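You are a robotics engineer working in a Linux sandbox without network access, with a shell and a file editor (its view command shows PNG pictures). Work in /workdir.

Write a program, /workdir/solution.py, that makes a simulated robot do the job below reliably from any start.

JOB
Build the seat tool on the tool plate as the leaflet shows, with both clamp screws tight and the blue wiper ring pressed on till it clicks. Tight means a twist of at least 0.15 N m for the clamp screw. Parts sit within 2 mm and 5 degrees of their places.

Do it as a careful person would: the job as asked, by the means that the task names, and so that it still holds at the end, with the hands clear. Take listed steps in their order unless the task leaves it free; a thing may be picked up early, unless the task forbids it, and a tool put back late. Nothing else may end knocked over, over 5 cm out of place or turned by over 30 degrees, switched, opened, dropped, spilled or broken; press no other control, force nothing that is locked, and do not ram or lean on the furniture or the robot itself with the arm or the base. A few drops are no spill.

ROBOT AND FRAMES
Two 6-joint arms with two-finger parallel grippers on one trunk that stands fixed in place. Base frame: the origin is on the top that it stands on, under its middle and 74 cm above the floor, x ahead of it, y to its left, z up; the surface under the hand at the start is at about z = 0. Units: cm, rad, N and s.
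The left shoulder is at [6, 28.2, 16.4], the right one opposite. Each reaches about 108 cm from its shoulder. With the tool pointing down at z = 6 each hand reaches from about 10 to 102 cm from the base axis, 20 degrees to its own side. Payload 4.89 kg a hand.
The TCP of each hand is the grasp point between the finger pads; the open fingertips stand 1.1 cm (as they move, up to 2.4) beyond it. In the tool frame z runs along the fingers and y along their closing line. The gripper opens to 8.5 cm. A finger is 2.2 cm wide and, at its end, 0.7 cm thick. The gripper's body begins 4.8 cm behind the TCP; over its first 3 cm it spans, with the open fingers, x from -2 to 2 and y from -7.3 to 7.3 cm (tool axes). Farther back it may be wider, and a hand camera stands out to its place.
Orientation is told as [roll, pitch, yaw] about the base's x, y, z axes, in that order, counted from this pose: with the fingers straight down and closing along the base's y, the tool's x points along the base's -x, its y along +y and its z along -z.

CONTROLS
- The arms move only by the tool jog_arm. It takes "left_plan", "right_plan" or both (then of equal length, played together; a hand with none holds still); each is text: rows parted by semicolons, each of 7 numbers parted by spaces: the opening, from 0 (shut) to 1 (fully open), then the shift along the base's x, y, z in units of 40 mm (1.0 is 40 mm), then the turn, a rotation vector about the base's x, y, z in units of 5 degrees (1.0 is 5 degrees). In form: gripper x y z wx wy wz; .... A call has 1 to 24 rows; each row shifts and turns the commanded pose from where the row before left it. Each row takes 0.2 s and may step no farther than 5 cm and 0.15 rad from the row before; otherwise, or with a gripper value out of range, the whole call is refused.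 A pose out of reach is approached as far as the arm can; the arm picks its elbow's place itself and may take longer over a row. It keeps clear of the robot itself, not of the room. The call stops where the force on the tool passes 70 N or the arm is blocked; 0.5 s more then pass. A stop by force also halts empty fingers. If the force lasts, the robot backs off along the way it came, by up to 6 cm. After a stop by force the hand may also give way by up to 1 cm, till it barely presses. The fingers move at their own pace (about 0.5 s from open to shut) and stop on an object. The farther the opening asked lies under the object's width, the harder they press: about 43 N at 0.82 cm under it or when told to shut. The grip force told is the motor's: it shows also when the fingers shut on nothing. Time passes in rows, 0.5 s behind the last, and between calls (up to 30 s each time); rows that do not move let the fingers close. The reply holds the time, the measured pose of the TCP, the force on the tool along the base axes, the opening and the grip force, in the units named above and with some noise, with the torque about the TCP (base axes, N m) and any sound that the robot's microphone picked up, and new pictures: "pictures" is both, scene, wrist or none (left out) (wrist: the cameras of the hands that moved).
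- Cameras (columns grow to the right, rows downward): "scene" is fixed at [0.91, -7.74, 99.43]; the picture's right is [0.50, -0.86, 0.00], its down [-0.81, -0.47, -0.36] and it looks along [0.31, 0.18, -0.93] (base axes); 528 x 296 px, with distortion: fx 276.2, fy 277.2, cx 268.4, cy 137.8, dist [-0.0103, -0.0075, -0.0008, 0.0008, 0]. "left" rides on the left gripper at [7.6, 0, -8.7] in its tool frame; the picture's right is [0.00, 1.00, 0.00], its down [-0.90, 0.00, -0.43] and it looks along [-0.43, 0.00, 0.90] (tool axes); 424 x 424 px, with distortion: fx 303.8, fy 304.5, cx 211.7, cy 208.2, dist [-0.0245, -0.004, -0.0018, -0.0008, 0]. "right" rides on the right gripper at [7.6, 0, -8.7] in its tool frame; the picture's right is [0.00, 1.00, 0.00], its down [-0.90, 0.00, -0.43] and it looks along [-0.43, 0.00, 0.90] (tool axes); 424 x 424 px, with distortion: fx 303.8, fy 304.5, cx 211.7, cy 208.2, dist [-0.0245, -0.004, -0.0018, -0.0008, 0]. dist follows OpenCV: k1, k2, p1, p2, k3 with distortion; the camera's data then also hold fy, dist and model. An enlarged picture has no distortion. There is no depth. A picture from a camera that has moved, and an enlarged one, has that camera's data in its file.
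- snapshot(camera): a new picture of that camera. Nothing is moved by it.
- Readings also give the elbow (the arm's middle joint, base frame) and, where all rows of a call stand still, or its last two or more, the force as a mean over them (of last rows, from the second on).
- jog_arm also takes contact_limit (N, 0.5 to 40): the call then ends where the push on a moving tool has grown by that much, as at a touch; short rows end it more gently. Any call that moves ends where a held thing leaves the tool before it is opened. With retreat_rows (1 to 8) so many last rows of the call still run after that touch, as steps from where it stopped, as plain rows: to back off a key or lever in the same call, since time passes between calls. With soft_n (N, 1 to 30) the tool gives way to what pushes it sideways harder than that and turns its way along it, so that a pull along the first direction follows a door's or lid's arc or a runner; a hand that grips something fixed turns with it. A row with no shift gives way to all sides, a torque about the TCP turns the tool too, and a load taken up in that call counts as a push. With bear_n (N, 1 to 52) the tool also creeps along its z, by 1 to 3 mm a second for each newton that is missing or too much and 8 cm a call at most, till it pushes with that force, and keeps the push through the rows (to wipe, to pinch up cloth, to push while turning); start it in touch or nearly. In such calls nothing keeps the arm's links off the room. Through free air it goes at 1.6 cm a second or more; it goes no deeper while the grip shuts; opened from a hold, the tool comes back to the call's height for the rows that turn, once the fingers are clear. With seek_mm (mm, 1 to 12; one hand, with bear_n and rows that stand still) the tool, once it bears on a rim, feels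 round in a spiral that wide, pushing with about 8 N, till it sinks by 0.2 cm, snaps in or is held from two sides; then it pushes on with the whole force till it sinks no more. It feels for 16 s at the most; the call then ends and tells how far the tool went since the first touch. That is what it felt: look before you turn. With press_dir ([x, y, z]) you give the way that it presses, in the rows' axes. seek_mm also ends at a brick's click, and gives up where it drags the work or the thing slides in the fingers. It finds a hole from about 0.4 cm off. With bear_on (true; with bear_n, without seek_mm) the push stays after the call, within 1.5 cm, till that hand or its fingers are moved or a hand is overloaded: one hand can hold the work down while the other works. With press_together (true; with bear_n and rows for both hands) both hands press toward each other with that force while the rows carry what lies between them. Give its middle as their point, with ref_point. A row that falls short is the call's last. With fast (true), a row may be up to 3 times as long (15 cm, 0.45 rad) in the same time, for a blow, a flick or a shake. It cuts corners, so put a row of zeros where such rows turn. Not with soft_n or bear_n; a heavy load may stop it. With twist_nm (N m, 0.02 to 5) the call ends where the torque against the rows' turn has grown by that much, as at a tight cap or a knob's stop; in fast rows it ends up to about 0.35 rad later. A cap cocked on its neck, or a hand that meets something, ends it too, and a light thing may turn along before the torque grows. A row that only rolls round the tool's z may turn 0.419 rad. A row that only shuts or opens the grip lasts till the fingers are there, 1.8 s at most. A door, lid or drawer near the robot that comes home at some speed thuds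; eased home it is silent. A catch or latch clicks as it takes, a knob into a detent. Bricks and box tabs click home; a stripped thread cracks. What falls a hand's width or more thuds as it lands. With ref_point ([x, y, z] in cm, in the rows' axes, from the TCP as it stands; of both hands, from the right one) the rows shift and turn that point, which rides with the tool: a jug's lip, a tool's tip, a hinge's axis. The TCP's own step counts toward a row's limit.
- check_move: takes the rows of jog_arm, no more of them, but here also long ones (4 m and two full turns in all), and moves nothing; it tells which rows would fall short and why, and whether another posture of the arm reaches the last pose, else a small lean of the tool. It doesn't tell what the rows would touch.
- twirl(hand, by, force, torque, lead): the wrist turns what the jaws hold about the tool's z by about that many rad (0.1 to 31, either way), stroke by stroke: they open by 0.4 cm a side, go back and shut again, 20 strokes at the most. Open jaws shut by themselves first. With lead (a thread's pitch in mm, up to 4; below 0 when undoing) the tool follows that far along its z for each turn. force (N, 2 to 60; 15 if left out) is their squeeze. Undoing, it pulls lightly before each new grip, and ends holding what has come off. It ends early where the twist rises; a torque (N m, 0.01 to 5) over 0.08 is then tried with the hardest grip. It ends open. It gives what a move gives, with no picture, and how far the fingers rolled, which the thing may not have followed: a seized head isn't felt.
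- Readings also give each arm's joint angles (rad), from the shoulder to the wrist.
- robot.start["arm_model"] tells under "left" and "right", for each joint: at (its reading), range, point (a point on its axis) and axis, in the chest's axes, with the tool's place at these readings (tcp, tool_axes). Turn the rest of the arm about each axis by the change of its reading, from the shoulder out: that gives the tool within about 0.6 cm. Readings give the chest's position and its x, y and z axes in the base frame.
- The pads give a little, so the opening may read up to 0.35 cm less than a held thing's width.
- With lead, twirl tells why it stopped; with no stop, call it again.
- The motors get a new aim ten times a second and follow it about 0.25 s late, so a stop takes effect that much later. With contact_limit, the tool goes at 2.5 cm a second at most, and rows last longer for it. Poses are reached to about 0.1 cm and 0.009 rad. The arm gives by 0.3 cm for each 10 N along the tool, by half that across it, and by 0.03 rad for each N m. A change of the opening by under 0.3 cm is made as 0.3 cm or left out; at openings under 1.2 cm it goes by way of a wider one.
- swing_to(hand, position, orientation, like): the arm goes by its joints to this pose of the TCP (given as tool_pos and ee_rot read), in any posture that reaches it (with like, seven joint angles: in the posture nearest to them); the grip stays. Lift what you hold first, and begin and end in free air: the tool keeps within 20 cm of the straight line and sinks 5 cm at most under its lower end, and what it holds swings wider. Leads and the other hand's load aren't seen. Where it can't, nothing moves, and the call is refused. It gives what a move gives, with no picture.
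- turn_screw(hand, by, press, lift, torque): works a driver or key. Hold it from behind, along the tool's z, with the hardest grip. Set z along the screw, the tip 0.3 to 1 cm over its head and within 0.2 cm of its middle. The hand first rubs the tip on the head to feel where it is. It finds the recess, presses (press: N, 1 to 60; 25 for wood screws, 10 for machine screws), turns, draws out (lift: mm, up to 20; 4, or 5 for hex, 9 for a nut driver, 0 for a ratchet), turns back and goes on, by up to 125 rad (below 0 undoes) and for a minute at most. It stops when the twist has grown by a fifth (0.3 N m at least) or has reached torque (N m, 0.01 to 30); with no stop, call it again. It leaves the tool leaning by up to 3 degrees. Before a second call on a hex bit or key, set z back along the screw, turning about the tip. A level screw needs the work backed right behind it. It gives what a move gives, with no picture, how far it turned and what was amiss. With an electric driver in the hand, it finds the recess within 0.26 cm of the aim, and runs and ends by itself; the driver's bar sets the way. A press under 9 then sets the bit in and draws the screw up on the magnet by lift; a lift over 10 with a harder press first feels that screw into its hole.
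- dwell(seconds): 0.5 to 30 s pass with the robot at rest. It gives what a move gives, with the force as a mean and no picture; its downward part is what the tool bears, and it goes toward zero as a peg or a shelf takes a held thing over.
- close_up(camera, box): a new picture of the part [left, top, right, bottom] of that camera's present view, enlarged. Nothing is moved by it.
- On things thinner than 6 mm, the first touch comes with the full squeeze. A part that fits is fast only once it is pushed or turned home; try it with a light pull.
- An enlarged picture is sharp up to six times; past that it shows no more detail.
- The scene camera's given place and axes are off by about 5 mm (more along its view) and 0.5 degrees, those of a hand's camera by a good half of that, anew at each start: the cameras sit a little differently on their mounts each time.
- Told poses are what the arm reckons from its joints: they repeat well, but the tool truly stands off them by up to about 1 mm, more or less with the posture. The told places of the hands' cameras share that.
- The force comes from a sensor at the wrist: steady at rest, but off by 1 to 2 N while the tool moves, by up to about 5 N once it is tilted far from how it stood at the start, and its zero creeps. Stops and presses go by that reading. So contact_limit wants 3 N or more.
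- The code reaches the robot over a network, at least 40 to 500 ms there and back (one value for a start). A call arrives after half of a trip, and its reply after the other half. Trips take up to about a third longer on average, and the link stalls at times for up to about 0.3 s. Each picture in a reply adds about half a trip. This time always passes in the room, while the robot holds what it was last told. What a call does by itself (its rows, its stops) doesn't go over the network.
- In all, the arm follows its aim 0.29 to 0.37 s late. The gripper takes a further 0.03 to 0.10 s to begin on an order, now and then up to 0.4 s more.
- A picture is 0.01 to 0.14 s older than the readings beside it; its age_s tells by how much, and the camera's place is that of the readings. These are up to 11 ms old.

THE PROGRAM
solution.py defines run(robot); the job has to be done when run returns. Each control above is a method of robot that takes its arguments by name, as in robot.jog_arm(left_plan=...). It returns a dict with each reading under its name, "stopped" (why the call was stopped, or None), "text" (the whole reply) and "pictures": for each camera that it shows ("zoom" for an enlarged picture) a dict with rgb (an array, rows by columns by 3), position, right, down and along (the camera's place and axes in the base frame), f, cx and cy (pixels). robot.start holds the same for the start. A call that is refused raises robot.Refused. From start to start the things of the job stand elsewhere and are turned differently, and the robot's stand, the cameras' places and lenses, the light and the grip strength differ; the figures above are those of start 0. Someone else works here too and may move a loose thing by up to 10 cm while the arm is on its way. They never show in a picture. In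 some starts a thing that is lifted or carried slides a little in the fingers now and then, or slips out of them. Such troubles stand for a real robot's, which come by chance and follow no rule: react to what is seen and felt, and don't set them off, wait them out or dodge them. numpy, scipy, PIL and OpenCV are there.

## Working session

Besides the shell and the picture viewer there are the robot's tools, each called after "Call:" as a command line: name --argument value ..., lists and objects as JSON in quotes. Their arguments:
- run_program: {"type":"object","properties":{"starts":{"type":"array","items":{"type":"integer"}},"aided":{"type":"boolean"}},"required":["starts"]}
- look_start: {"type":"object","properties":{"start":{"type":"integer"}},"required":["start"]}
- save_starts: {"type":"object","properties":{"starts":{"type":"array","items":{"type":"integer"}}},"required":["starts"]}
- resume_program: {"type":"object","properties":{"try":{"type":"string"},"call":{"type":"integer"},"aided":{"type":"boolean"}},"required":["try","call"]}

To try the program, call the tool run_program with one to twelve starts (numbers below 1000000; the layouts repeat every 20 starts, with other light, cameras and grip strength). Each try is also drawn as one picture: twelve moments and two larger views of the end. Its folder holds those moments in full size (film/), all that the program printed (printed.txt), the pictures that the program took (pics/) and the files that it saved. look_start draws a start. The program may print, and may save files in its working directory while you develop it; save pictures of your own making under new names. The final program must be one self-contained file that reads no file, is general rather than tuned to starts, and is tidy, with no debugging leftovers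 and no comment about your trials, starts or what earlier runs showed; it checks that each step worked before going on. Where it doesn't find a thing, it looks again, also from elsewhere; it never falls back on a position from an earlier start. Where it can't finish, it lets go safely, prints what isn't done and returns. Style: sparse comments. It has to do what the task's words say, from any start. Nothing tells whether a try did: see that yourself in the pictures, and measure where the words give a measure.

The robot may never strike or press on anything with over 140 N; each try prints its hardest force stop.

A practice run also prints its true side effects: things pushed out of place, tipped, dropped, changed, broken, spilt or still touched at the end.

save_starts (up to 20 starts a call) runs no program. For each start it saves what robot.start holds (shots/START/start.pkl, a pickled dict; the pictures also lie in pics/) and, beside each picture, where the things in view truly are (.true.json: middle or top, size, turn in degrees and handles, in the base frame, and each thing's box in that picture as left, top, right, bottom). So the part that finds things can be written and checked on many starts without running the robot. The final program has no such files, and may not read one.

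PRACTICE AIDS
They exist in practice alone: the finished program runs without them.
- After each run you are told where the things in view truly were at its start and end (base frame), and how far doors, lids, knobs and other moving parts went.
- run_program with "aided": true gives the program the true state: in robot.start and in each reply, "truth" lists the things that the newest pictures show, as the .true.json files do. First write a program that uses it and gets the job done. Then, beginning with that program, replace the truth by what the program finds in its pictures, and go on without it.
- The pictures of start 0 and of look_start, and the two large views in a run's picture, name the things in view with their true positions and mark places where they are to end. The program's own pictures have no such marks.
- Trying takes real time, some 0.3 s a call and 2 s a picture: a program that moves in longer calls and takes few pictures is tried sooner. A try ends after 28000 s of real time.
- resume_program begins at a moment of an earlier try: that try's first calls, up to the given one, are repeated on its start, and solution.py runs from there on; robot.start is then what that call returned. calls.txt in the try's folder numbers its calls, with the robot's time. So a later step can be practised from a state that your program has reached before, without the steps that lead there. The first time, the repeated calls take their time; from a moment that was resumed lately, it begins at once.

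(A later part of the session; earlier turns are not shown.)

```bash
cd /workdir; cat dev/job.py
```

```text
# ---------------------------------------------------------------- things

class Thing:
    """Something in the room; its place is told in the frame of what it stands on."""

    def __init__(self, name, shape, place, base=None):
        self.name, self.shape, self.place, self.base = name, shape, place, base
        self.known = base is not None

    @property
    def pose(self):
        return self.base.pose @ self.place if self.base else self.place

    @property
    def corners(self):
        return self.pose(self.shape.corners)

    def put(self, pose, base=None):
        self.place, self.base, self.known = base.pose.inverse() @ pose if base else pose, base, True

    def near(self, pose):
        return np.linalg.norm((self.pose.p - pose.p)[:2]) < 2.5


class Part(Thing):
    """It is held by its width with the fingertips at tips over its foot, or crosswise at its waist.
    Its foot ends at seat on the plate, and may first meet something at mouth over that.
    A match over sure tells it from an empty place."""

    def __init__(self, name, shape, tray, home, hold, seat, mouth, push, sure=0.5):
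        super().__init__(name, shape, Pose(home), tray)
        self.tray, self.home, self.seat = tray, self.place, Pose(seat)
        self.width, self.tips, self.waist = hold
        self.mouth, self.push, self.sure = mouth, push, sure
        self.soft, self.flat = shape is WIPER, shape.height < shape.radius
        self.best_match, self.grasps = 0.0, []

    def held_at(self, gap, force):
        return force > 0.5 if self.soft else force > 10 and gap > 0.4 * self.width

    def held_shape(self, gap):
        return Stretched(self.shape, [1, gap / (2 * self.shape.radius), 1]) if self.soft else self.shape


LEAD = 0.125 / (2 * math.pi)
SCREWED_DOWN = 2.14
TWIST = 0.22
SHORT_STROKE = 1.25
SQUASHED = 3.15
CROSSWISE = 1.0
CROWDED = 6.0
LOOSE = [1, 1, 1, 0.3, 0.3, 0.3]


class Job:
    def __init__(self, robot):
        self.left, self.right = Arm(robot, "left"), Arm(robot, "right")
        self.arm, self.troubles = self.right, (Trouble, robot.Refused)
        self.plate = Thing("tool plate", PLATE, Pose([26, 0, 0]))
        dark, light = Thing("bush tray", TRAY, Pose([26, 21, 0])), Thing("mandrel tray", TRAY, Pose([26, -21, 0]))
        self.bush = Part("guide bush", BUSH, dark, (5.2, 3.6, 0.5), (4.0, 2.7, 3.7), (0, 0, 0.8), 2.0, 12)
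        self.clamp = Part("oval clamp", CLAMP, dark, (-2.8, -3.4, 1.3), (5.7, -0.1, 0.9), (0, 0, 3.3), 2.5, 12)
        self.screws = [Part(f"{nth} clamp screw", SCREW, dark, (5.2, y, 0.5), (1.25, 2.22, 2.4), (x, 0, 2.77), 1.55, 6, 0.56)
                       for nth, x, y in (("first", SCREW_X, -1.2), ("second", -SCREW_X, -4.8))]
        self.wiper = Part("wiper ring", WIPER, light, (-4, -3.4, 0.5), (4.28, 0.1, 0.5), (0, 0, 5.18), 0.62, 4, 0.64)
        self.mandrel = Part("seat mandrel", MANDREL, light, (-4, 3.4, 0.5), (3.52, 5.9, 6.6), (0, 0, 0.6), 5.6, 12)
        self.pin = Part("pilot pin", PIN, light, (4, 3.4, 0.5), (0.7, 3.9, 4.75), (0, 0, 6.4), 2.0, 6)
        self.ring = Part("setting ring", RING, light, (4, -3.4, 1.2), (3.32, 0.15, 0.4), (0, 0, 7.58), 5.05, 8, 0.68)
        holders = [(dark, -4.4, 4.0, 0.45, 0.8, 4.2), (dark, 5.2, -1.2, 0.53, 0.8, 1.63),
                   (dark, 5.2, -4.8, 0.53, 0.8, 1.63), (dark, -2.8, -3.4, 0, 1.78, 1.5),
                   (light, -4, 3.4, 1.53, 1.8, 1.4), (light, 4, 3.4, 0.84, 1.1, 1.4),
                   (light, 4, -3.4, 0, 1.13, 1.1), (light, -4, -3.4, 0, 1.34, 1.0)]
        self.bases = [self.plate, dark, light]
        self.things = [*self.bases, self.bush, self.clamp, *self.screws, self.wiper, self.mandrel,
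                       self.pin, self.ring, Thing("hex key", KEY, Pose([-4.4, 4.0, 0.5]), dark)]
        self.things += [Thing("holder", sleeve(*size), Pose([x, y, 0.5]), tray) for tray, x, y, *size in holders]
        self.steps = [(self.take_over, self.right),
                      *[(self.install, part) for part in (self.bush, self.clamp, *self.screws)],
                      (self.tighten, None), (self.take_over, self.left),
                      *[(self.install, part) for part in (self.wiper, self.mandrel, self.pin, self.ring)]]

    def standing(self, but=None):
        return [thing for thing in self.things if thing.known and (thing.base or thing).known and thing is not but]

    def laden(self, base):
        """The shape of a tray or the plate with what stands on it."""
        on_it = [thing for thing in self.things if thing.base is base]
        return Group([(base.shape, Pose())] + [(thing.shape, thing.place) for thing in on_it],
                     period=math.pi if base is self.plate else 2 * math.pi)

    def among(self, part, pose):
        """The shape of a part at pose, as far as its neighbours leave it in sight."""
        near = [thing for thing in self.standing(part)
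                if np.linalg.norm((thing.pose.p - pose.p)[:2]) < thing.shape.radius + part.shape.radius + 4]
        return Group([(part.shape, Pose())], [(thing.shape, pose.inverse() @ thing.pose) for thing in near],
                     part.shape.period)

    def seat(self, part):
        return self.plate.pose @ part.seat

    def back(self):
        """Where the work ends; the leaflet stands somewhere behind that, leaning away."""
        return max(base.corners[:, 0].max() for base in self.bases if base.known)

    # ------------------------------------------------------------ getting about

    def travel(self, goal):
        """Goes to goal by way of a height at which nothing is in the way, and comes down with care."""
        arm = self.arm
        points = np.concatenate([thing.corners for thing in self.standing()] + [[np.zeros(3)]])
        boxes = hand_boxes(arm.gap if arm.load else max(arm.gap, arm.opening))
        if arm.load:
            corners = arm.grip(arm.load.shape.corners)
            boxes = np.concatenate([boxes, [[corners.min(0), corners.max(0)]]])
        height = min(arm.pose.p[2], goal.p[2]) if max(arm.pose.tilt, goal.tilt) < 0.45 else 20.0
        while height < 30:
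            ends = [pose.shifted(UP * max(0.0, height - pose.p[2])) for pose in (arm.pose, goal)]
            if all(room(pose, boxes, points) > 1.2 for pose in arm.between(*ends, 1.5, 0.2)):
                break
            height += 1.0
        top = min(14.0, max(height, arm.pose.p[2]))
        arm.move(goal.shifted(UP * max(0.0, top - goal.p[2])), max(height, top))
        if top > goal.p[2] and not arm.feel(goal, 10):
            raise Trouble(f"something is in the way of the {arm.side} hand")

    def first_in_reach(self, poses):
        for pose in poses:
            if self.arm.reaches(*self.arm.way(pose, 20)):
                return pose
        raise Trouble(f"the {self.arm.side} arm cannot reach the place")

    def yaws(self, first=None):
        first = -1.5 * self.arm.sign if first is None else first
        return first + self.arm.sign * 0.35 * np.array([0, -1, 1, -2, 2, 3, 4, -3, 5, -4, 6, 7])

    def hover(self, point, height, ahead, yaw=None):
        poses = (over(point, yaw, height, ahead) for yaw in self.yaws(yaw))
        try:
            self.travel(self.first_in_reach(poses))
        except Blocked:
            self.travel(self.first_in_reach(poses))

    def bother(self, hand, part, approach=UP):
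        """How ill a pose suits the wrist, and how close the hand comes to other things on its way there."""
        if self.arm.leans_badly(hand):
            return math.inf
        boxes = hand_boxes(part.width + 0.9)
        way = [hand.shifted(approach * min(back, 4) + UP * max(0, back - 4)) for back in (0, 2, 4, 7, 10)]
        frees = [min(room(pose, boxes, thing.corners) for pose in way) for thing in self.standing(part)
                 if np.linalg.norm((thing.pose.p - hand.p)[:2]) < thing.shape.radius + 12 + 15 * hand.tilt]
        x, _, z = hand(np.concatenate([box_corners(box) for box in boxes[6:]])).T
        return (0.25 * abs(wrap(hand.yaw + 1.5 * self.arm.sign)) + 0.3 * max(0.0, (x - 0.5 * z).max() - self.back())
                + sum(1.8 - min(2 * free, 0.5 + free, 1.8) + CROWDED * (free < 0.03) for free in frees + [z.min() - 0.8]))

    def handiest(self, options):
        """Of pairs of a cost and a pose, the cheapest pose that is in reach."""
        ranked = sorted(options, key=lambda option: option[0])[:60]
        return self.first_in_reach(pose for cost, pose in ranked if cost < math.inf)

    # ------------------------------------------------------------ looking

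    def search(self, base, reach):
        """Finds a tray or the plate anywhere within reach of where it is thought to be."""
        arm, shape = self.arm, self.laden(base)
        for yaw, ahead in ((1.5, -4), (0.6, -4), (2.4, -4), (1.0, 4)):
            self.hover(base.pose.p, 36, ahead, -yaw * arm.sign)
            view = arm.look(base.pose.p, 0.8 * reach + shape.radius)
            match, pose = locate(view, shape, base.pose, reach, math.pi, [0.5, 0.5, 0.2, 0, 0, 0.1], 3.5, 8)
            if match > 0.4:
                return base.put(Pose(pose.p * [1, 1, 0], pose.R))
        raise Trouble(f"the {base.name} is not to be seen")

    def take_over(self, arm):
        """Parks the other arm, and learns from the plate how this arm's camera sits."""
        self.arm, other = arm, self.left if arm is self.right else self.right
        arm.rise()
        other.rise()
        other.stand_by()
        if arm.pose.p[2] < 50:
            arm.stand_by()
        other.park()
        arm.stand_by()
        self.search(self.plate, 15)
        self.learn_mount()

    def learn_mount(self):
        arm, middle, sightings = self.arm, self.plate.pose([0, 0, PLATE.height]), []
        shape = self.among(self.plate, self.plate.pose)
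        for swing, pitch, offset in ((1.1, 0, (0, 0, 18)), (0, 0, (4, 4, 24)), (0, 0.4, (4, 0, 16)),
                                     (-1.1, 0, (0, 0, 18))):
            yaws = self.yaws(arm.facing(middle) - swing * arm.sign)
            self.travel(self.first_in_reach(Pose(middle + aimed(yaw) @ offset, aimed(yaw, pitch)) for yaw in yaws))
            view = arm.look(middle, 9.5)
            match, pose = ranked(locate(view, shape, self.plate.pose.shifted(UP * z), 1.5, 0.06,
                                        [0.5, 0.5, 0.5, 0.01, 0.01, 0.05], keep=3) for z in (-0.7, 0, 0.7))[0]
            if match < 0.5:
                raise Trouble("the plate is no longer where it was")
            sightings.append((view, fit([view], shape, pose, [1, 1, 1, 0.05, 0.05, 0.05])))
        mount, pose, error = calibrate(sightings)
        if error > 0.12:
            raise Trouble("the views of the plate do not agree")
        arm.mount = mount
        self.plate.put(pose)

    def sight(self, part, near, reach, spread=None):
        """The match and pose of a part within reach of near, from where the hand is."""
        view = self.arm.look(near(part.shape.middle), part.shape.half + 0.7 * reach + 0.3)
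        return locate(view, self.among(part, near), near, reach, 0.1 * reach, spread)

    def check_plate(self, point, height, ahead, yaw=None):
        """Looks down on a point of the plate, and finds the plate anew if it has been moved."""
        for _ in range(3):
            self.hover(self.plate.pose(point), height, ahead, yaw)
            view = self.arm.look(self.plate.pose(point), 7)
            match, pose = locate(view, self.laden(self.plate), self.plate.pose, 0.8, 0.04, [0.3, 0.3, 0, 0, 0, 0.03])
            if match > 0.45:
                return self.plate.put(pose)
            self.search(self.plate, 13)
        raise Trouble("the plate is not to be seen")

    def check_grip(self):
        """Measures how the part sits in the fingers, where it may have slid."""
        arm, hand = self.arm, self.arm.pose
        shape, near = arm.load.held_shape(arm.gap), hand @ arm.grip
        view = arm.look(near(shape.middle), shape.half + 1.0, past_load=False)
        ahead, across, up = hand.R.T

        def attempt(poses, reach, axes, doubt):
            spread = [0.1 + doubt, 0.08, 0.03 + 4 * doubt, 0.012, 0.01 + doubt, 0.04 * bool(shape.period)]
            return fits([view], shape, scan(view, shape, poses, reach, axes), spread, 4.0, hand.R)[0]

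        firm = attempt([near], 0.16, (ahead, across), 0)
        slid = attempt([near.shifted(across * y) for y in np.arange(-0.12, 0.13, 0.04)], 1.5, (ahead, up), 0.06)
        match, pose = slid if slid[0] > firm[0] + 0.06 else firm
        if match < 0.45:
            pads = hand([0, 0, -1.5])
            swung = attempt([near.turned(turn(across * angle), pads) for angle in np.arange(-0.6, 0.61, 0.05)],
                            1.5, (ahead, up), 0.1)
            match, pose = swung if swung[0] > match + 0.1 else (match, pose)
        if match < 0.3:
            raise Trouble(f"the {arm.load.name} is not to be seen in the fingers")
        arm.grip = hand.inverse() @ pose

    def seated(self, part, slack=1):
        """Whether the camera sees the part at its seat."""
        arm = self.arm
        arm.opening = OPEN
        height = max(11, part.seat.p[2] + part.shape.height + 4)
        spread = slack * np.array([0.04, 0.04, 0.3, 0.02, 0.02, 0.05 * bool(part.shape.period)])
        for swing in (0, 1.0, -1.0):
            if swing:
                self.check_plate(part.seat.p, height, 1, swing - 1.5 * arm.sign)
            else:
                self.hover(self.seat(part).p, height, 1, arm.pose.yaw)
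            match, pose = self.sight(part, self.seat(part), 0.3 * slack, list(spread))
            off = np.linalg.norm(pose.p - self.seat(part).p)
            if match > part.sure - 0.1 and off < 0.18 * slack and pose.tilt < 0.06 * slack:
                part.put(self.seat(part), self.plate)
                return True
        part.place, part.base, part.known = part.pose, None, False
        return False

    # ------------------------------------------------------------ finding

    def find(self, part):
        """Measures where a part stands: on its holder, or else wherever it has got to."""
        if part.near(part.tray.pose @ part.home):
            for attempt, yaw in enumerate((1.5, 1.5, 0.6)):
                if attempt == 1 or not part.tray.known:
                    self.search(part.tray, 13)
                home = part.tray.pose @ part.home
                self.hover(home.p, 17, 3, -yaw * self.arm.sign)
                match, pose = self.sight(part, home, 1.2)
                if match > max(part.sure, 0.8 * part.best_match):
                    part.best_match = max(match, part.best_match)
                    return part.put(pose, part.tray)
        part.place, part.base, part.known = part.pose, None, False
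        for aside, yaw in (((0, 0), 1.5), ((0, 0), 0.2), ((-8, 8), 2.4), ((-8, -8), 1.5), ((8, -8), 1.5), ((8, 8), 1.5)):
            x, y = part.pose.p[:2] + aside
            if self.hunt(part, np.array([min(x, self.back()), y, 0]), -yaw * self.arm.sign):
                return
< truncated lines 284-358 >
...[2, 0] if abs(R[2, 0]) > 0.5 else UP))

    def choose_grasp(self, part, approach):
        """The hand's turn for a part. One that lies is taken aslant if there is room, or else crosswise."""
        pose = part.pose
        if part is self.clamp:
            frame = pose.R
            turns = [(half + yaw, 0, roll) for half, yaw, roll in product((0, math.pi), (-0.2, 0, 0.2), (-0.06, 0, 0.06))]
        else:
            frame = righting(UP, pose.axis)
            turns = [(yaw, 0, 0) for yaw in np.arange(0, 2 * math.pi, 0.2) if pose.tilt < 0.6]
            if pose.tilt > 0.2 and not part.flat:
                heading = math.atan2(pose.axis[1], pose.axis[0])
                turns += [(heading + half, (share if half else -share) * pose.tilt, 0)
                          for half, share in product((0, math.pi), (0.48, 0.85, 1.0, 1.15))]
        options = []
        for yaw, pitch, roll in turns:
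            hand = self.grasp_pose(part, pose, frame @ aimed(yaw, pitch, roll))
            tried = sum((R * hand.R).sum() > 2.9 for R in part.grasps if part.base is None)
            cost = self.bother(hand, part, approach) + abs(pitch) + 3 * abs(hand.R[2, 1]) + 0.7 * tried
            options.append((3.5 + 0.2 * (cost + 2 * hand.tilt) if abs(pitch) > CROSSWISE else cost, hand))
        part.grasps.append(self.handiest(options).R)
        return part.grasps[-1]

    def take(self, part):
        arm = self.arm
        arm.fingers(OPEN)
        self.find(part)
        approach = part.pose.axis if part.pose.tilt < CROSSWISE else UP
        R = self.choose_grasp(part, approach)
        arm.opening = part.width + 0.9
        goal = self.grasp_pose(part, part.pose, R)
        proud = ((part.corners - goal([0, 0, -fingertip(part.width)])) @ approach).max()
        self.travel(goal.shifted(approach * (proud + 1.3)))
        match, pose = self.sight(part, part.pose, 0.5)
        if match < part.sure - 0.15 - 0.1 * (part.base is None):
            raise Trouble(f"the {part.name} is no longer where it was")
        part.put(pose, part.base)
        goal = self.grasp_pose(part, pose, R)
        if not arm.feel(goal, 8):
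            if (arm.pose.p - goal.p) @ approach > 0.3:
                raise Trouble(f"something is in the way of the {part.name}")
            goal = arm.pose.shifted(approach * 0.15)
        arm.settle(goal)
        arm.fingers(SQUASHED if part.soft else 0)
        if not part.soft and abs(arm.gap - part.width) > 0.3:
            arm.fingers(part.width + 0.9)
            raise Trouble(f"the fingers have missed the {part.name}")
        grip = arm.pose.inverse() @ pose
        axis = unit(grip.axis * [1, 0, 1])
        R = righting(grip.axis, axis) @ grip.R if part.shape.period else righting(UP, axis)
        arm.load, arm.grip, part.base, part.known = part, Pose(grip.p * [1, 0, 1], R), None, False
        arm.check_load()
        if part.soft:
            # The ring gives as it leaves its boss, and the fingers need time to follow.
            arm.move(goal.shifted(UP * 1.3), step=0.1)
        if not arm.feel(goal.shifted(UP * 2.5), 15):
            raise Trouble(f"the {part.name} does not come up")
        arm.check_load()

    def set_down(self):
        """Puts the part on a clear spot of the table; if it is held crosswise, so that it can be taken aslant."""
        arm, part, grip = self.arm, self.arm.load, self.arm.grip
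        crosswise = grip.tilt > CROSSWISE
        points = np.concatenate([thing.corners for thing in self.standing()])
        options = []
        for x, y, yaw in product(np.arange(10, self.back(), 3), range(0, 43, 6), np.arange(0, 2 * math.pi, 0.5)):
            hand = Pose([x, -y * arm.sign, 0], aimed(yaw) if crosswise else aimed(yaw) @ grip.R.T)
            hand = hand.shifted(-UP * (hand @ grip)(part.shape.corners)[:, 2].min())
            pose = hand @ grip
            clear = min(np.linalg.norm(points[:, :2] - point[:2], axis=1).min() for point in (pose.p, hand.p))
            if clear > part.shape.radius + 3:
                hands = [hand]
                if crosswise:
                    heading = math.atan2(pose.axis[1], pose.axis[0])
                    hands.append(self.grasp_pose(part, pose, aimed(heading, 0.52 * pose.tilt)))
                options.append((sum(self.bother(hand, part) for hand in hands)
                                - 0.1 * min(clear, 8) + 0.1 * max(0.0, x + 8 - self.back()), hands))
        for cost, hands in sorted(options, key=lambda option: option[0])[:60]:
            if cost < math.inf and all(arm.reaches(*arm.way(hand, 20)) for hand in hands):
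                self.travel(hands[0].shifted(UP * 2))
                arm.feel(hands[0].shifted(-UP * (0.1 if part.soft else 1.5)), 5, 0.2)
                return self.let_go()
        raise Trouble(f"there is no room to put down the {part.name}")

    def let_go(self):
        """Opens the fingers a little and draws them off the part."""
        arm, part = self.arm, self.arm.load
        part.put(arm.pose @ arm.grip)
        arm.load = None
        arm.fingers(part.width + 0.9)
        arm.feel(arm.pose.shifted(UP * (part.shape.height - part.tips + 1.3)), 10)

    # ------------------------------------------------------------ fitting

    def hand_for(self, part, yaw, height):
        """The hand's pose that holds the part upright at a height over its seat, at a yaw from the plate's."""
        return self.seat(part) @ Pose(UP * height, yaw=yaw) @ self.arm.grip.inverse()

    def seat_yaw(self, part):
        step = part.shape.period or math.pi / 16
        hands = [self.hand_for(part, yaw, 0) for yaw in np.arange(0, 2 * math.pi, step)]
        hand = self.handiest((self.bother(hand, part), hand) for hand in hands)
        return step * hands.index(hand)

    def offer(self, part):
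        """Carries the part to just over its seat, and tells its yaw there."""
        arm = self.arm
        above = self.hand_for(part, self.seat_yaw(part), part.mouth + 2.5)
        self.check_plate(part.seat.p, above.p[2] + above.tilt, 6, above.yaw)
        self.check_grip()
        yaw = self.seat_yaw(part)
        self.travel(self.hand_for(part, yaw, part.mouth + 1.3))
        self.check_grip()
        arm.settle(self.hand_for(part, yaw, part.mouth + 0.3), arm.grip.p)
        return yaw

    def short_by(self, part):
        return (self.arm.pose @ self.arm.grip).p[2] - self.seat(part).p[2]

    def insert(self, part):
        arm = self.arm
        goal = self.hand_for(part, self.offer(part), -0.9)
        arm.feel(goal, part.push, 0.3)
        if self.short_by(part) > 0.4:
            arm.jog(STILL * 3, bear_n=part.push + 2, seek_mm=4, press_dir=[0, 0, -1])
            arm.feel(arm.pose.shifted(UP * (goal.p[2] - arm.pose.p[2])), part.push, 0.3)
        if self.short_by(part) > 0.4 or self.short_by(part) < -0.75:
            arm.feel(arm.pose.shifted(UP * (part.mouth + 1.3 - self.short_by(part))), 20)
            raise Trouble(f"the {part.name} does not go into its seat")
        self.let_go()

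    def lay_wiper(self, part):
        """Lets the squashed ring spring back over the bush's neck, the fingers low beside it."""
        arm = self.arm
        hand = self.hand_for(part, self.offer(part), 0)
        neck = self.bush.pose.p[2] + BUSH.height
        arm.feel(Pose([*hand.p[:2], neck + 0.12 + fingertip(SQUASHED)], hand.R), part.push, 0.1)
        arm.check_load()
        arm.load = None
        part.put(self.seat(part))
        for opening, tips in ((3.5, 0.1), (3.85, -0.05), (4.2, -0.2), (4.55, -0.3)):
            arm.fingers(opening)
            arm.feel(Pose([*hand.p[:2], neck + tips + fingertip(opening)], hand.R), part.push, 0.1)
        arm.fingers(5.4)
        arm.move(arm.pose.shifted(UP * 2.5), step=1.0)

    def press_wiper(self, part):
        """Presses the ring home with both fingertips, if need be at another place."""
        arm = self.arm
        for yaw in (1.5, 0.3, 2.4):
            arm.opening = 2.8
            point = self.seat(part)([0, 0, WIPER.height + fingertip(2.8)])
            goal = self.first_in_reach(Pose(point, yaw=yaw) for yaw in self.yaws(-yaw * arm.sign))
            self.travel(goal.shifted(UP * 2))
            arm.settle(goal.shifted(UP * 1.0))
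            arm.feel(goal.shifted(-UP * 1.4), 38, 0.1)
            arm.move(goal.shifted(UP * 1.5))
            if any("snap" in sound or "click" in sound for sound in arm.sounds):
                return
        raise Trouble("the wiper ring has not clicked")

    def install(self, part):
        """Takes a part from wherever it is and fits it, going on from where an earlier go ended."""
        arm, slack = self.arm, 4 if part.soft else 1
        if arm.load or not (part.near(self.seat(part)) and self.seated(part, slack)):
            if not arm.load:
                self.take(part)
            if arm.grip.tilt > CROSSWISE:
                self.set_down()
                self.take(part)
            arm.sounds = []
            (self.lay_wiper if part.soft else self.insert)(part)
            if not self.seated(part, slack):
                raise Trouble(f"the {part.name} is not at its seat")
        if part.soft:
            self.press_wiper(part)
            if not self.seated(part):
                raise Trouble(f"the {part.name} is not pressed home")

    # ------------------------------------------------------------ screws

    def measure_screws(self):
        """Looks at the screws from the side, and tells how high their feet stand."""
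        arm, facing = self.arm, self.arm.facing(self.plate.pose.p)
        arm.opening = OPEN
        self.check_plate([0, 0, 4], 11, 2, facing + wrap(self.plate.pose.yaw + math.pi / 2 - facing, math.pi))
        for screw in self.screws:
            near = self.plate.pose @ Pose(np.r_[screw.seat.p[:2], 2.45])
            guesses = [near.shifted(UP * z) for z in np.arange(-0.4, 0.41, 0.1)]
            view = arm.look(near([0, 0, 2.5]), 1.5)
            match, seen = fits([view], self.among(screw, near), guesses, [0.015, 0.015, 0.2, 0, 0, 0])[0]
            if match < 0.35:
                raise Trouble(f"the {screw.name} is not to be seen in its hole")
            screw.put(seen, self.plate)
        return np.array([screw.place.p[2] for screw in self.screws])

    def reach_screw(self, screw, span):
        """Sets the fingers round a screw's head, and tells how far they can turn it from there.

        They come down, and make their short strokes, side-on to the bush, which they would else graze."""
        arm = self.arm
        arm.opening = 1.65
        point = screw.pose([0, 0, 2.45 + fingertip(screw.width)])
        facing = arm.facing(point)
        side_on = wrap(self.plate.pose.yaw - facing, math.pi)
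        side_ons = [side_on, side_on - math.copysign(math.pi, side_on)]
        strokes = [(s, slide * (2.7 - s / 2)) for s in (span, 0.75 * span) for slide in (0, 1, -1) if span > SHORT_STROKE]
        for span, middle in strokes + [(SHORT_STROKE, side_on) for side_on in side_ons]:
            side_on = min(side_ons, key=lambda side_on: abs(side_on - middle))
            goal, back = Pose(point, yaw=facing + side_on), middle + span / 2 - side_on
            if arm.can(arm.rows(arm.way(goal, 12), 15.0, 0.8) + rolling(back, 0.7) + rolling(-span, 0.7)):
                self.travel(goal.shifted(UP * 2))
                arm.settle(goal.shifted(UP * 1.0))
                if not arm.feel(goal, 6):
                    raise Trouble(f"the fingers do not go round the {screw.name}")
                arm.settle(goal)
                return point, back, span
        raise Trouble(f"the {screw.name} is out of reach")

    def turn_screw(self, screw, angle, span, step):
        """Turns a screw in by up to angle, and tells in which stroke its twist rose, if in any."""
        arm = self.arm
        point, back, span = self.reach_screw(screw, min(span, angle))
        lowest, strokes = point[2] + SCREWED_DOWN - screw.place.p[2], math.ceil(angle / span)
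        for stroke in range(1, strokes + 1):
            arm.jog(rolling(back) + [(point - arm.pose.p, np.zeros(3))] + STILL)
            back, arm.opening = angle / strokes, 0
            arm.jog(STILL + rolling(-back, step) + STILL, twist_nm=TWIST)
            stopped, gap = arm.reply["stopped"], arm.gap
            arm.fingers(1.65)
            if abs(gap - screw.width) > 0.3:
                raise Trouble(f"the fingers have missed the {screw.name}")
            if stopped:
                break
            point[2] = max(lowest, point[2] - LEAD * back)
        arm.move(arm.pose.shifted(UP * 2), step=1.0)
        return stroke if "torque grew" in (stopped or "") else math.inf

    def tighten(self, _):
        """Runs both screws down evenly, since one alone would cock the clamp, and then tightens them in turn."""
        heights = self.measure_screws()
        for _ in range(3):
            for screw, height in zip(self.screws, heights):
                if height > SCREWED_DOWN + 0.08:
                    self.turn_screw(screw, (height - SCREWED_DOWN - 0.03) / LEAD, 5.4, 0.41)
            heights = self.measure_screws()
            if heights.max() < SCREWED_DOWN + 0.12:
                break
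        else:
            raise Trouble("the clamp screws do not run down")
        order = [self.screws[i] for i in np.argsort(-heights)]
        for lap in range(5):
            strokes = [self.turn_screw(screw, 8 * SHORT_STROKE, SHORT_STROKE, 0.1) for screw in order]
            if lap and max(strokes) <= 2:
                break
        else:
            raise Trouble("the clamp screws do not come tight")
        if abs(self.measure_screws() - SCREWED_DOWN).max() > 0.15:
            raise Trouble("the clamp screws are not evenly down")

    # ------------------------------------------------------------ the whole

    def persist(self, step, subject):
        """Has several goes at a step; a part that will not go in is put down and taken afresh."""
        for go in range(1, 8):
            try:
                if go > 1:
                    self.arm.feel(self.arm.pose.shifted(UP * max(0.0, 15 - self.arm.pose.p[2])), 20)
                if self.arm.load and go in (4, 6):
                    self.set_down()
                return step(subject)
            except self.troubles as trouble:
                last = trouble
        raise last

    def build(self):
        while self.steps:
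            self.persist(*self.steps[0])
            self.steps.pop(0)

    def finish(self):
        if self.arm.load:
            self.set_down()
        self.arm.rise(25)


def run(robot):
    job = Job(robot)
    for stage in (job.build, job.finish):
        try:
            stage()
        except job.troubles as trouble:
            print("Trouble:", trouble)
    left = [f"fitting the {subject.name}" if subject else "tightening the clamp screws"
            for step, subject in job.steps if step != job.take_over]
    print("Not done: " + ", ".join(left) if left else "The seat tool is built.")
```

```bash
cd /workdir; sed -n 280,362p dev/job.py; cat dev/motion.py
```

```text
        for aside, yaw in (((0, 0), 1.5), ((0, 0), 0.2), ((-8, 8), 2.4), ((-8, -8), 1.5), ((8, -8), 1.5), ((8, 8), 1.5)):
            x, y = part.pose.p[:2] + aside
            if self.hunt(part, np.array([min(x, self.back()), y, 0]), -yaw * self.arm.sign):
                return
        raise Trouble(f"the {part.name} is not to be seen")

    def look_for_strays(self, point, half):
        view = self.arm.look(point, half)
        for base in self.bases:
            if base.known:
                view.ignore(self.laden(base), base.pose, 0.08)
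                view.ignore(RIM if base.shape is TRAY else PLATE, base.pose, 0.25)
        return view

    def can_lie(self, part, pose):
        """Whether there is something to bear a part at pose, and no twin of it is known to stand there."""
        middle, others = pose(part.shape.middle), self.standing(part)
        points = np.concatenate([thing.corners for thing in others])
        under = points[np.linalg.norm((points - middle)[:, :2], axis=1) < part.shape.half + 1.5, 2]
        return -0.6 < pose(part.shape.corners)[:, 2].min() < under.max(initial=0) + 0.9 and not any(
            thing.shape is part.shape and np.linalg.norm((thing.pose.p - middle)[:2]) < 1 for thing in others)

    def guesses(self, part, view, ray):
        """The matches and poses of a part that lies, any way up, somewhere along a ray of the view."""
        shape, findings = part.shape, []
        miss = min(0.45, 0.2 * shape.half)
        turns = list(shape.bearings(0.5 if part.flat else 1.9, miss))
        for floor in (0.4, 2.8, 6.5):
            poses = [Pose(view.at_height(ray, floor - ((shape.corners - shape.middle) @ R[2]).min()) - R @ shape.middle, R)
                     for R in turns]
            if self.can_lie(part, poses[0]):
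                grain = 0.4 * miss * view.scale(poses[0].p)
                poses = scan(view, shape, poses, 0.5 + shape.half, keep=16, grain=grain)
                findings += fits([view], shape, poses, [1, 1, 0.5, 0.2, 0.2, 0.2], 1.5 * grain)
        return ranked(finding for finding in findings if finding[0] > 0.25)[:16]

    def hunt(self, part, centre, yaw):
        """Looks round centre for a part, and tells whether it was found."""
        self.hover(centre, 26, -3, yaw)
        half, leads = part.shape.half, []
        wide = self.look_for_strays(centre, 10 + half)
        for ray in wide.busy_spots(half * wide.scale(centre), 5):
            view = self.look_for_strays(wide.at_height(ray, 1.5), 1.6 * half + 1.5)
            findings = self.guesses(part, view, ray)
            if findings:
                leads.append((findings[0][0], view, findings))
        return any(self.confirm(part, view, findings) for _, view, findings in ranked(leads)[:3])

    def confirm(self, part, view, findings):
        """Checks what one view suggests by closer ones from two sides, which also tell its depth."""
        shape = part.shape
        for yaw in (2.8, 0.3):
            middle = findings[0][1](shape.middle)
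            self.hover(middle, max(16, middle[2] + 10), 0, -yaw * self.arm.sign)
            views = [view, self.look_for_strays(middle, 0.7 * shape.half + 3.5)]
            ray, view = unit(middle - view.camera.p), views[1]
            poses = [pose.shifted(ray * depth) for _, pose in findings for depth in np.arange(-2.4, 2.5, 0.6)]
            findings = fits(views, shape, scan(view, shape, poses, 0.6, keep=30, grain=5), LOOSE, 8.0)
            findings = ranked(fits(views, self.among(part, pose), [pose], LOOSE)[0]
                              for _, pose in findings[:10] if self.can_lie(part, pose))
            if not findings or findings[0][0] < 0.3:
                return False
        if findings[0][0] > 0.38:
            part.put(findings[0][1])
        return part.known

    # ------------------------------------------------------------ taking

    def grasp_pose(self, part, pose, R):
        """The hand, turned to R, round a part at pose; its fingertips stay above what a loose part lies on."""
        slant = np.linalg.norm(np.cross(R[:, 2], pose.axis))
        deeper = 0.8 * (slant > math.sin(CROSSWISE))
        tips = pose([0, 0, part.tips + slant * (part.waist - part.tips)])
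        hand = Pose(tips + R[:, 2] * (fingertip(part.width) - deeper), R)
        if part.base is part.tray:
            return hand
        pads = hand(np.concatenate([box_corners(box) for box in finger_boxes(part.width)[::3]]))
        sunk = pose(part.shape.corners)[:, 2].min() + 0.1 - pads[:, 2].min()
        return hand.shifted(max(0.0, sunk) * (R[:, 0] / R[2, 0] if abs(R[2, 0]) > 0.5 else UP))

    def choose_grasp(self, part, approach):
        """The hand's turn for a part. One that lies is taken aslant if there is room, or else crosswise."""
        pose = part.pose


# ---------------------------------------------------------------- arms

class Trouble(Exception):
    """A step that did not work."""


class Blocked(Trouble):
    """A move that fell short."""


OPEN = 8.5
STILL = [(np.zeros(3), np.zeros(3))]


def fingertip(gap):
    """How far the fingertips stand beyond the TCP at this opening."""
    return 1.1 + math.sqrt(5.75 ** 2 - (3.7 - (OPEN - gap) / 2) ** 2) - 4.4


def aimed(yaw, pitch=0.0, roll=0.0):
    return Rotation.from_euler("xyz", [roll, pitch, yaw]).as_matrix()


def finger_boxes(gap):
    """Pads, links and knuckles as boxes (low corner, high corner) in the hand's frame."""
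    y, z = gap / 2, -fingertip(gap)
    boxes = np.array([[(-1.1, y, z), (1.1, y + 0.75, z + 3.8)],
                      [(-1.0, y + 0.7, z + 1.5), (1.0, y + 1.8, z + 4.0)],
                      [(-1.5, y + 0.7, z + 4.0), (1.5, y + 2.6, 4.8)]])
    return np.concatenate([boxes, np.sort(boxes * [1, -1, 1], axis=1)])


def hand_boxes(gap):
    """The fingers, their outer links, the palm, the wrist and the camera."""
    y = np.linspace(gap / 2 + 3.05, 6.8, 4)
    links = [[(-1.4, -max(y[i:i + 2]), 4 + 2 * i), (1.4, max(y[i:i + 2]), 6 + 2 * i)] for i in range(3)]
    return np.concatenate([finger_boxes(gap), links, [[(-2, -gap / 2 - 1.5, 4.8), (2, gap / 2 + 1.5, 8)],
                                                      [(-4, -4.5, 7.8), (4, 4.5, 30)],
                                                      [(-10.5, -2.5, 6.5), (0, 2.5, 12)]]])


def box_corners(box):
    return np.array([[box[i, 0], box[j, 1], box[k, 2]] for i, j, k in np.ndindex(2, 2, 2)])


def room(hand, boxes, points):
    """The least distance from the points to the boxes, which ride with the hand."""
    local = hand.inverse()(points)[:, None]
    return np.linalg.norm(np.maximum(np.maximum(boxes[:, 0] - local, local - boxes[:, 1]), 0), axis=2).min()


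class Arm:
    """One arm. Its pose is unturned with the fingers down, closing along y, the camera towards -x."""

    def __init__(self, robot, side):
        self.robot, self.side = robot, side
        self.sign = 1 if side == "left" else -1
        self.base = np.array(robot.start["arm_model"][side]["point"][0][:2])
        self.reply, self.opening, self.sounds = robot.start, OPEN, []
        self.lens = robot.start["pictures"][side]
        self.mount = Pose()
        self.rig = self.pose.inverse() @ View(self.lens, self.mount).told
        self.load, self.grip = None, None

    def reading(self, name):
        return self.reply[f"{self.side}_{name}"]

    @property
    def pose(self):
        return Pose(self.reading("tool_pos"), Rotation.from_euler("xyz", self.reading("ee_rot")).as_matrix())

    @property
    def gap(self):
        return self.reading("finger_gap")

    @property
    def force(self):
        return np.array(self.reading("wrist_force"))

    def facing(self, point):
        """The yaw at which the wrist is in the middle of its range, with the hand over point."""
        out = np.asarray(point)[:2] - self.base
        return math.atan2(out[1], out[0]) + self.sign * math.asin(min(1.0, 13.3 / np.linalg.norm(out)))

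    def leans_badly(self, hand):
        """Whether the wrist would come low, or near the leaflet, which stands behind the work."""
        return hand.tilt > 1.0 or max(hand.axis[0], hand.axis[:2] @ unit(self.base - hand.p[:2])) > 0.42

    def plan(self, rows):
        return {f"{self.side}_plan": ";".join(
            " ".join(f"{v:.5f}" for v in (self.opening / OPEN, *shift / 4, *np.degrees(spin) / 5))
            for shift, spin in rows)}

    def between(self, start, goal, step, spin):
        """Poses from start to goal that turn the way that the wrist has room for."""
        yaws = [self.facing(pose.p) + wrap(pose.yaw - self.facing(pose.p)) for pose in (start, goal)]
        first, last = (turn(-UP * pose.yaw) @ pose.R for pose in (start, goal))
        lean = rotvec(last @ first.T)
        angle = abs(yaws[1] - yaws[0]) + np.linalg.norm(lean)
        n = max(1, math.ceil(np.linalg.norm(goal.p - start.p) / step), math.ceil(angle / spin))
        return [Pose(start.p + t * (goal.p - start.p),
                     turn(UP * (yaws[0] + t * (yaws[1] - yaws[0]))) @ turn(t * lean) @ first)
                for t in np.linspace(0, 1, n + 1)]

    def rows(self, goals, step, spin=0.14):
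        legs = [self.between(a, b, step, spin) for a, b in zip([self.pose] + goals, goals)]
        return [(b.p - a.p, rotvec(b.R @ a.R.T)) for leg in legs for a, b in zip(leg, leg[1:])]

    def jog(self, rows, **options):
        """Plays the rows and tells whether all of them ran."""
        for first in range(0, len(rows), 24):
            self.reply = self.robot.jog_arm(**self.plan(rows[first:first + 24]), **options)
            self.sounds += [line for line in self.reply["text"].split("\n") if line.startswith("heard")]
            if self.reply["stopped"] or "out of reach" in self.reply["text"]:
                return False
        return True

    def grip_gave(self):
        """Whether the last call ended only because the squeeze fell off."""
        if "left the tool" not in (self.reply["stopped"] or ""):
            return False
        self.jog(STILL)
        self.check_load()
        return True

    def check_load(self):
        if self.load and not self.load.held_at(self.gap, self.reading("grasp_force")):
            lost, self.load = self.load, None
            lost.place = self.pose @ self.grip
            raise Trouble(f"the {lost.name} is not in the fingers")

    def way(self, goal, height):
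        """Up to height, across, and down to goal."""
        over = [pose.shifted(UP * max(0.0, height - pose.p[2])) for pose in (self.pose, goal)]
        return [pose for pose, end in zip(over, (self.pose, goal)) if pose.p[2] > end.p[2]] + [goal]

    def move(self, goal, height=0.0, step=3.0):
        for _ in range(4):
            if self.jog(self.rows(self.way(goal, height), step) + STILL):
                return self.check_load()
            if not self.grip_gave():
                break
        raise Blocked(f"the {self.side} arm could not move as planned")

    def settle(self, goal, point=(0, 0, 0), within=0.035):
        """Brings the hand to goal as nearly as the joints allow, judged at a point that rides with it."""
        for _ in range(5):
            off = goal(point) - self.pose(point)
            if np.linalg.norm(off * [1, 1, 0.4]) < within and abs(wrap(goal.yaw - self.pose.yaw)) < 0.006:
                break
            self.move(goal)

    def feel(self, goal, limit, step=0.5):
        """Moves gently towards goal and tells whether it got there without a touch."""
        for _ in range(4):
            if self.jog(self.rows([goal], step), contact_limit=limit):
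                return True
            if not self.grip_gave():
                break
        return False

    def can(self, rows):
        return len(rows) <= 24 and "every row is in reach" in self.robot.check_move(**self.plan(rows))["text"]

    def reaches(self, *goals):
        return self.can(self.rows(list(goals), 15.0, 0.8))

    def fingers(self, opening):
        self.opening = min(OPEN, opening)
        self.jog(STILL * 2)

    def look(self, point, half, past_load=True):
        """An enlarged picture of what lies within half of point."""
        hand = self.pose
        local = (hand @ self.rig @ self.mount).inverse()(point)
        size = self.lens["rgb"].shape[0]
        side = int(np.clip(2 * half * self.lens["f"] / local[2], size / 6, size))
        middle = local[:2] / local[2] * self.lens["f"] + [self.lens["cx"], self.lens["cy"]]
        left, top = (int(np.clip(v - side / 2, 0, size - side)) for v in middle)
        reply = self.robot.close_up(camera=self.side, box=[left, top, left + side, top + side])
        view = View(reply["pictures"]["zoom"], self.mount)
        for box in finger_boxes(self.gap - 0.1):
            view.cover(hand(box_corners(box)))
        if self.load and past_load:
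            view.cover((hand @ self.grip)(self.load.shape.corners))
        return view

    def rise(self, height=40.0):
        self.move(self.pose.shifted(UP * max(0.0, height - self.pose.p[2])))

    def stand_by(self):
        if self.pose.p[2] > 50:
            self.move(Pose([30, self.sign * 22, 60], yaw=-0.3 * self.sign))
        self.rise(22)
        self.move(Pose([36, self.sign * 25, 40], yaw=-0.5 * self.sign))

    def park(self):
        """Folds the arm up high, its shoulder turned away from the trays."""
        self.move(Pose([30, self.sign * 22, 60], yaw=-0.3 * self.sign))
        self.move(Pose([17, self.sign * 17, 66], aimed(-0.3 * self.sign, 0.2)))


def rolling(angle, step=0.41):
    n = max(1, math.ceil(abs(angle) / step))
    return [(np.zeros(3), UP * angle / n)] * n


def over(point, yaw, height, ahead):
    """The hand's pose at a height, that far ahead of point; at 7.6 the camera is right over it."""
    R = aimed(yaw)
    return Pose(np.r_[point[:2], height] + ahead * R[:, 0], R)


def calibrate(sightings):
    """The camera's mount and the plate's pose, from the plate as seen from several sides."""
    marks = np.array([[x, y, PLATE.height] for x in (-7, 0, 7) for y in (-4.5, 4.5)])
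    seen = [view.project(pose(marks)) for view, pose in sightings]
    first = sightings[0][1]

    def solved(x):
        return Pose(x[:3], turn(x[3:6])), Pose(x[6:9], yaw=x[9])

    def misses(x):
        mount, plate = solved(x)
        off = [(view.project(plate(marks), view.told @ mount) - pixels).ravel() / view.scale(plate.p)
               for (view, _), pixels in zip(sightings, seen)]
        return np.concatenate([np.concatenate(off) / 0.03, x[:3] / 0.4, x[3:6] / 0.008, x[8:9] / 0.04])
    result = least_squares(misses, np.r_[np.zeros(6), first.p[:2], 0, first.yaw], x_scale="jac")
    return (*solved(result.x), 0.03 * abs(result.fun[:-7]).max())
```

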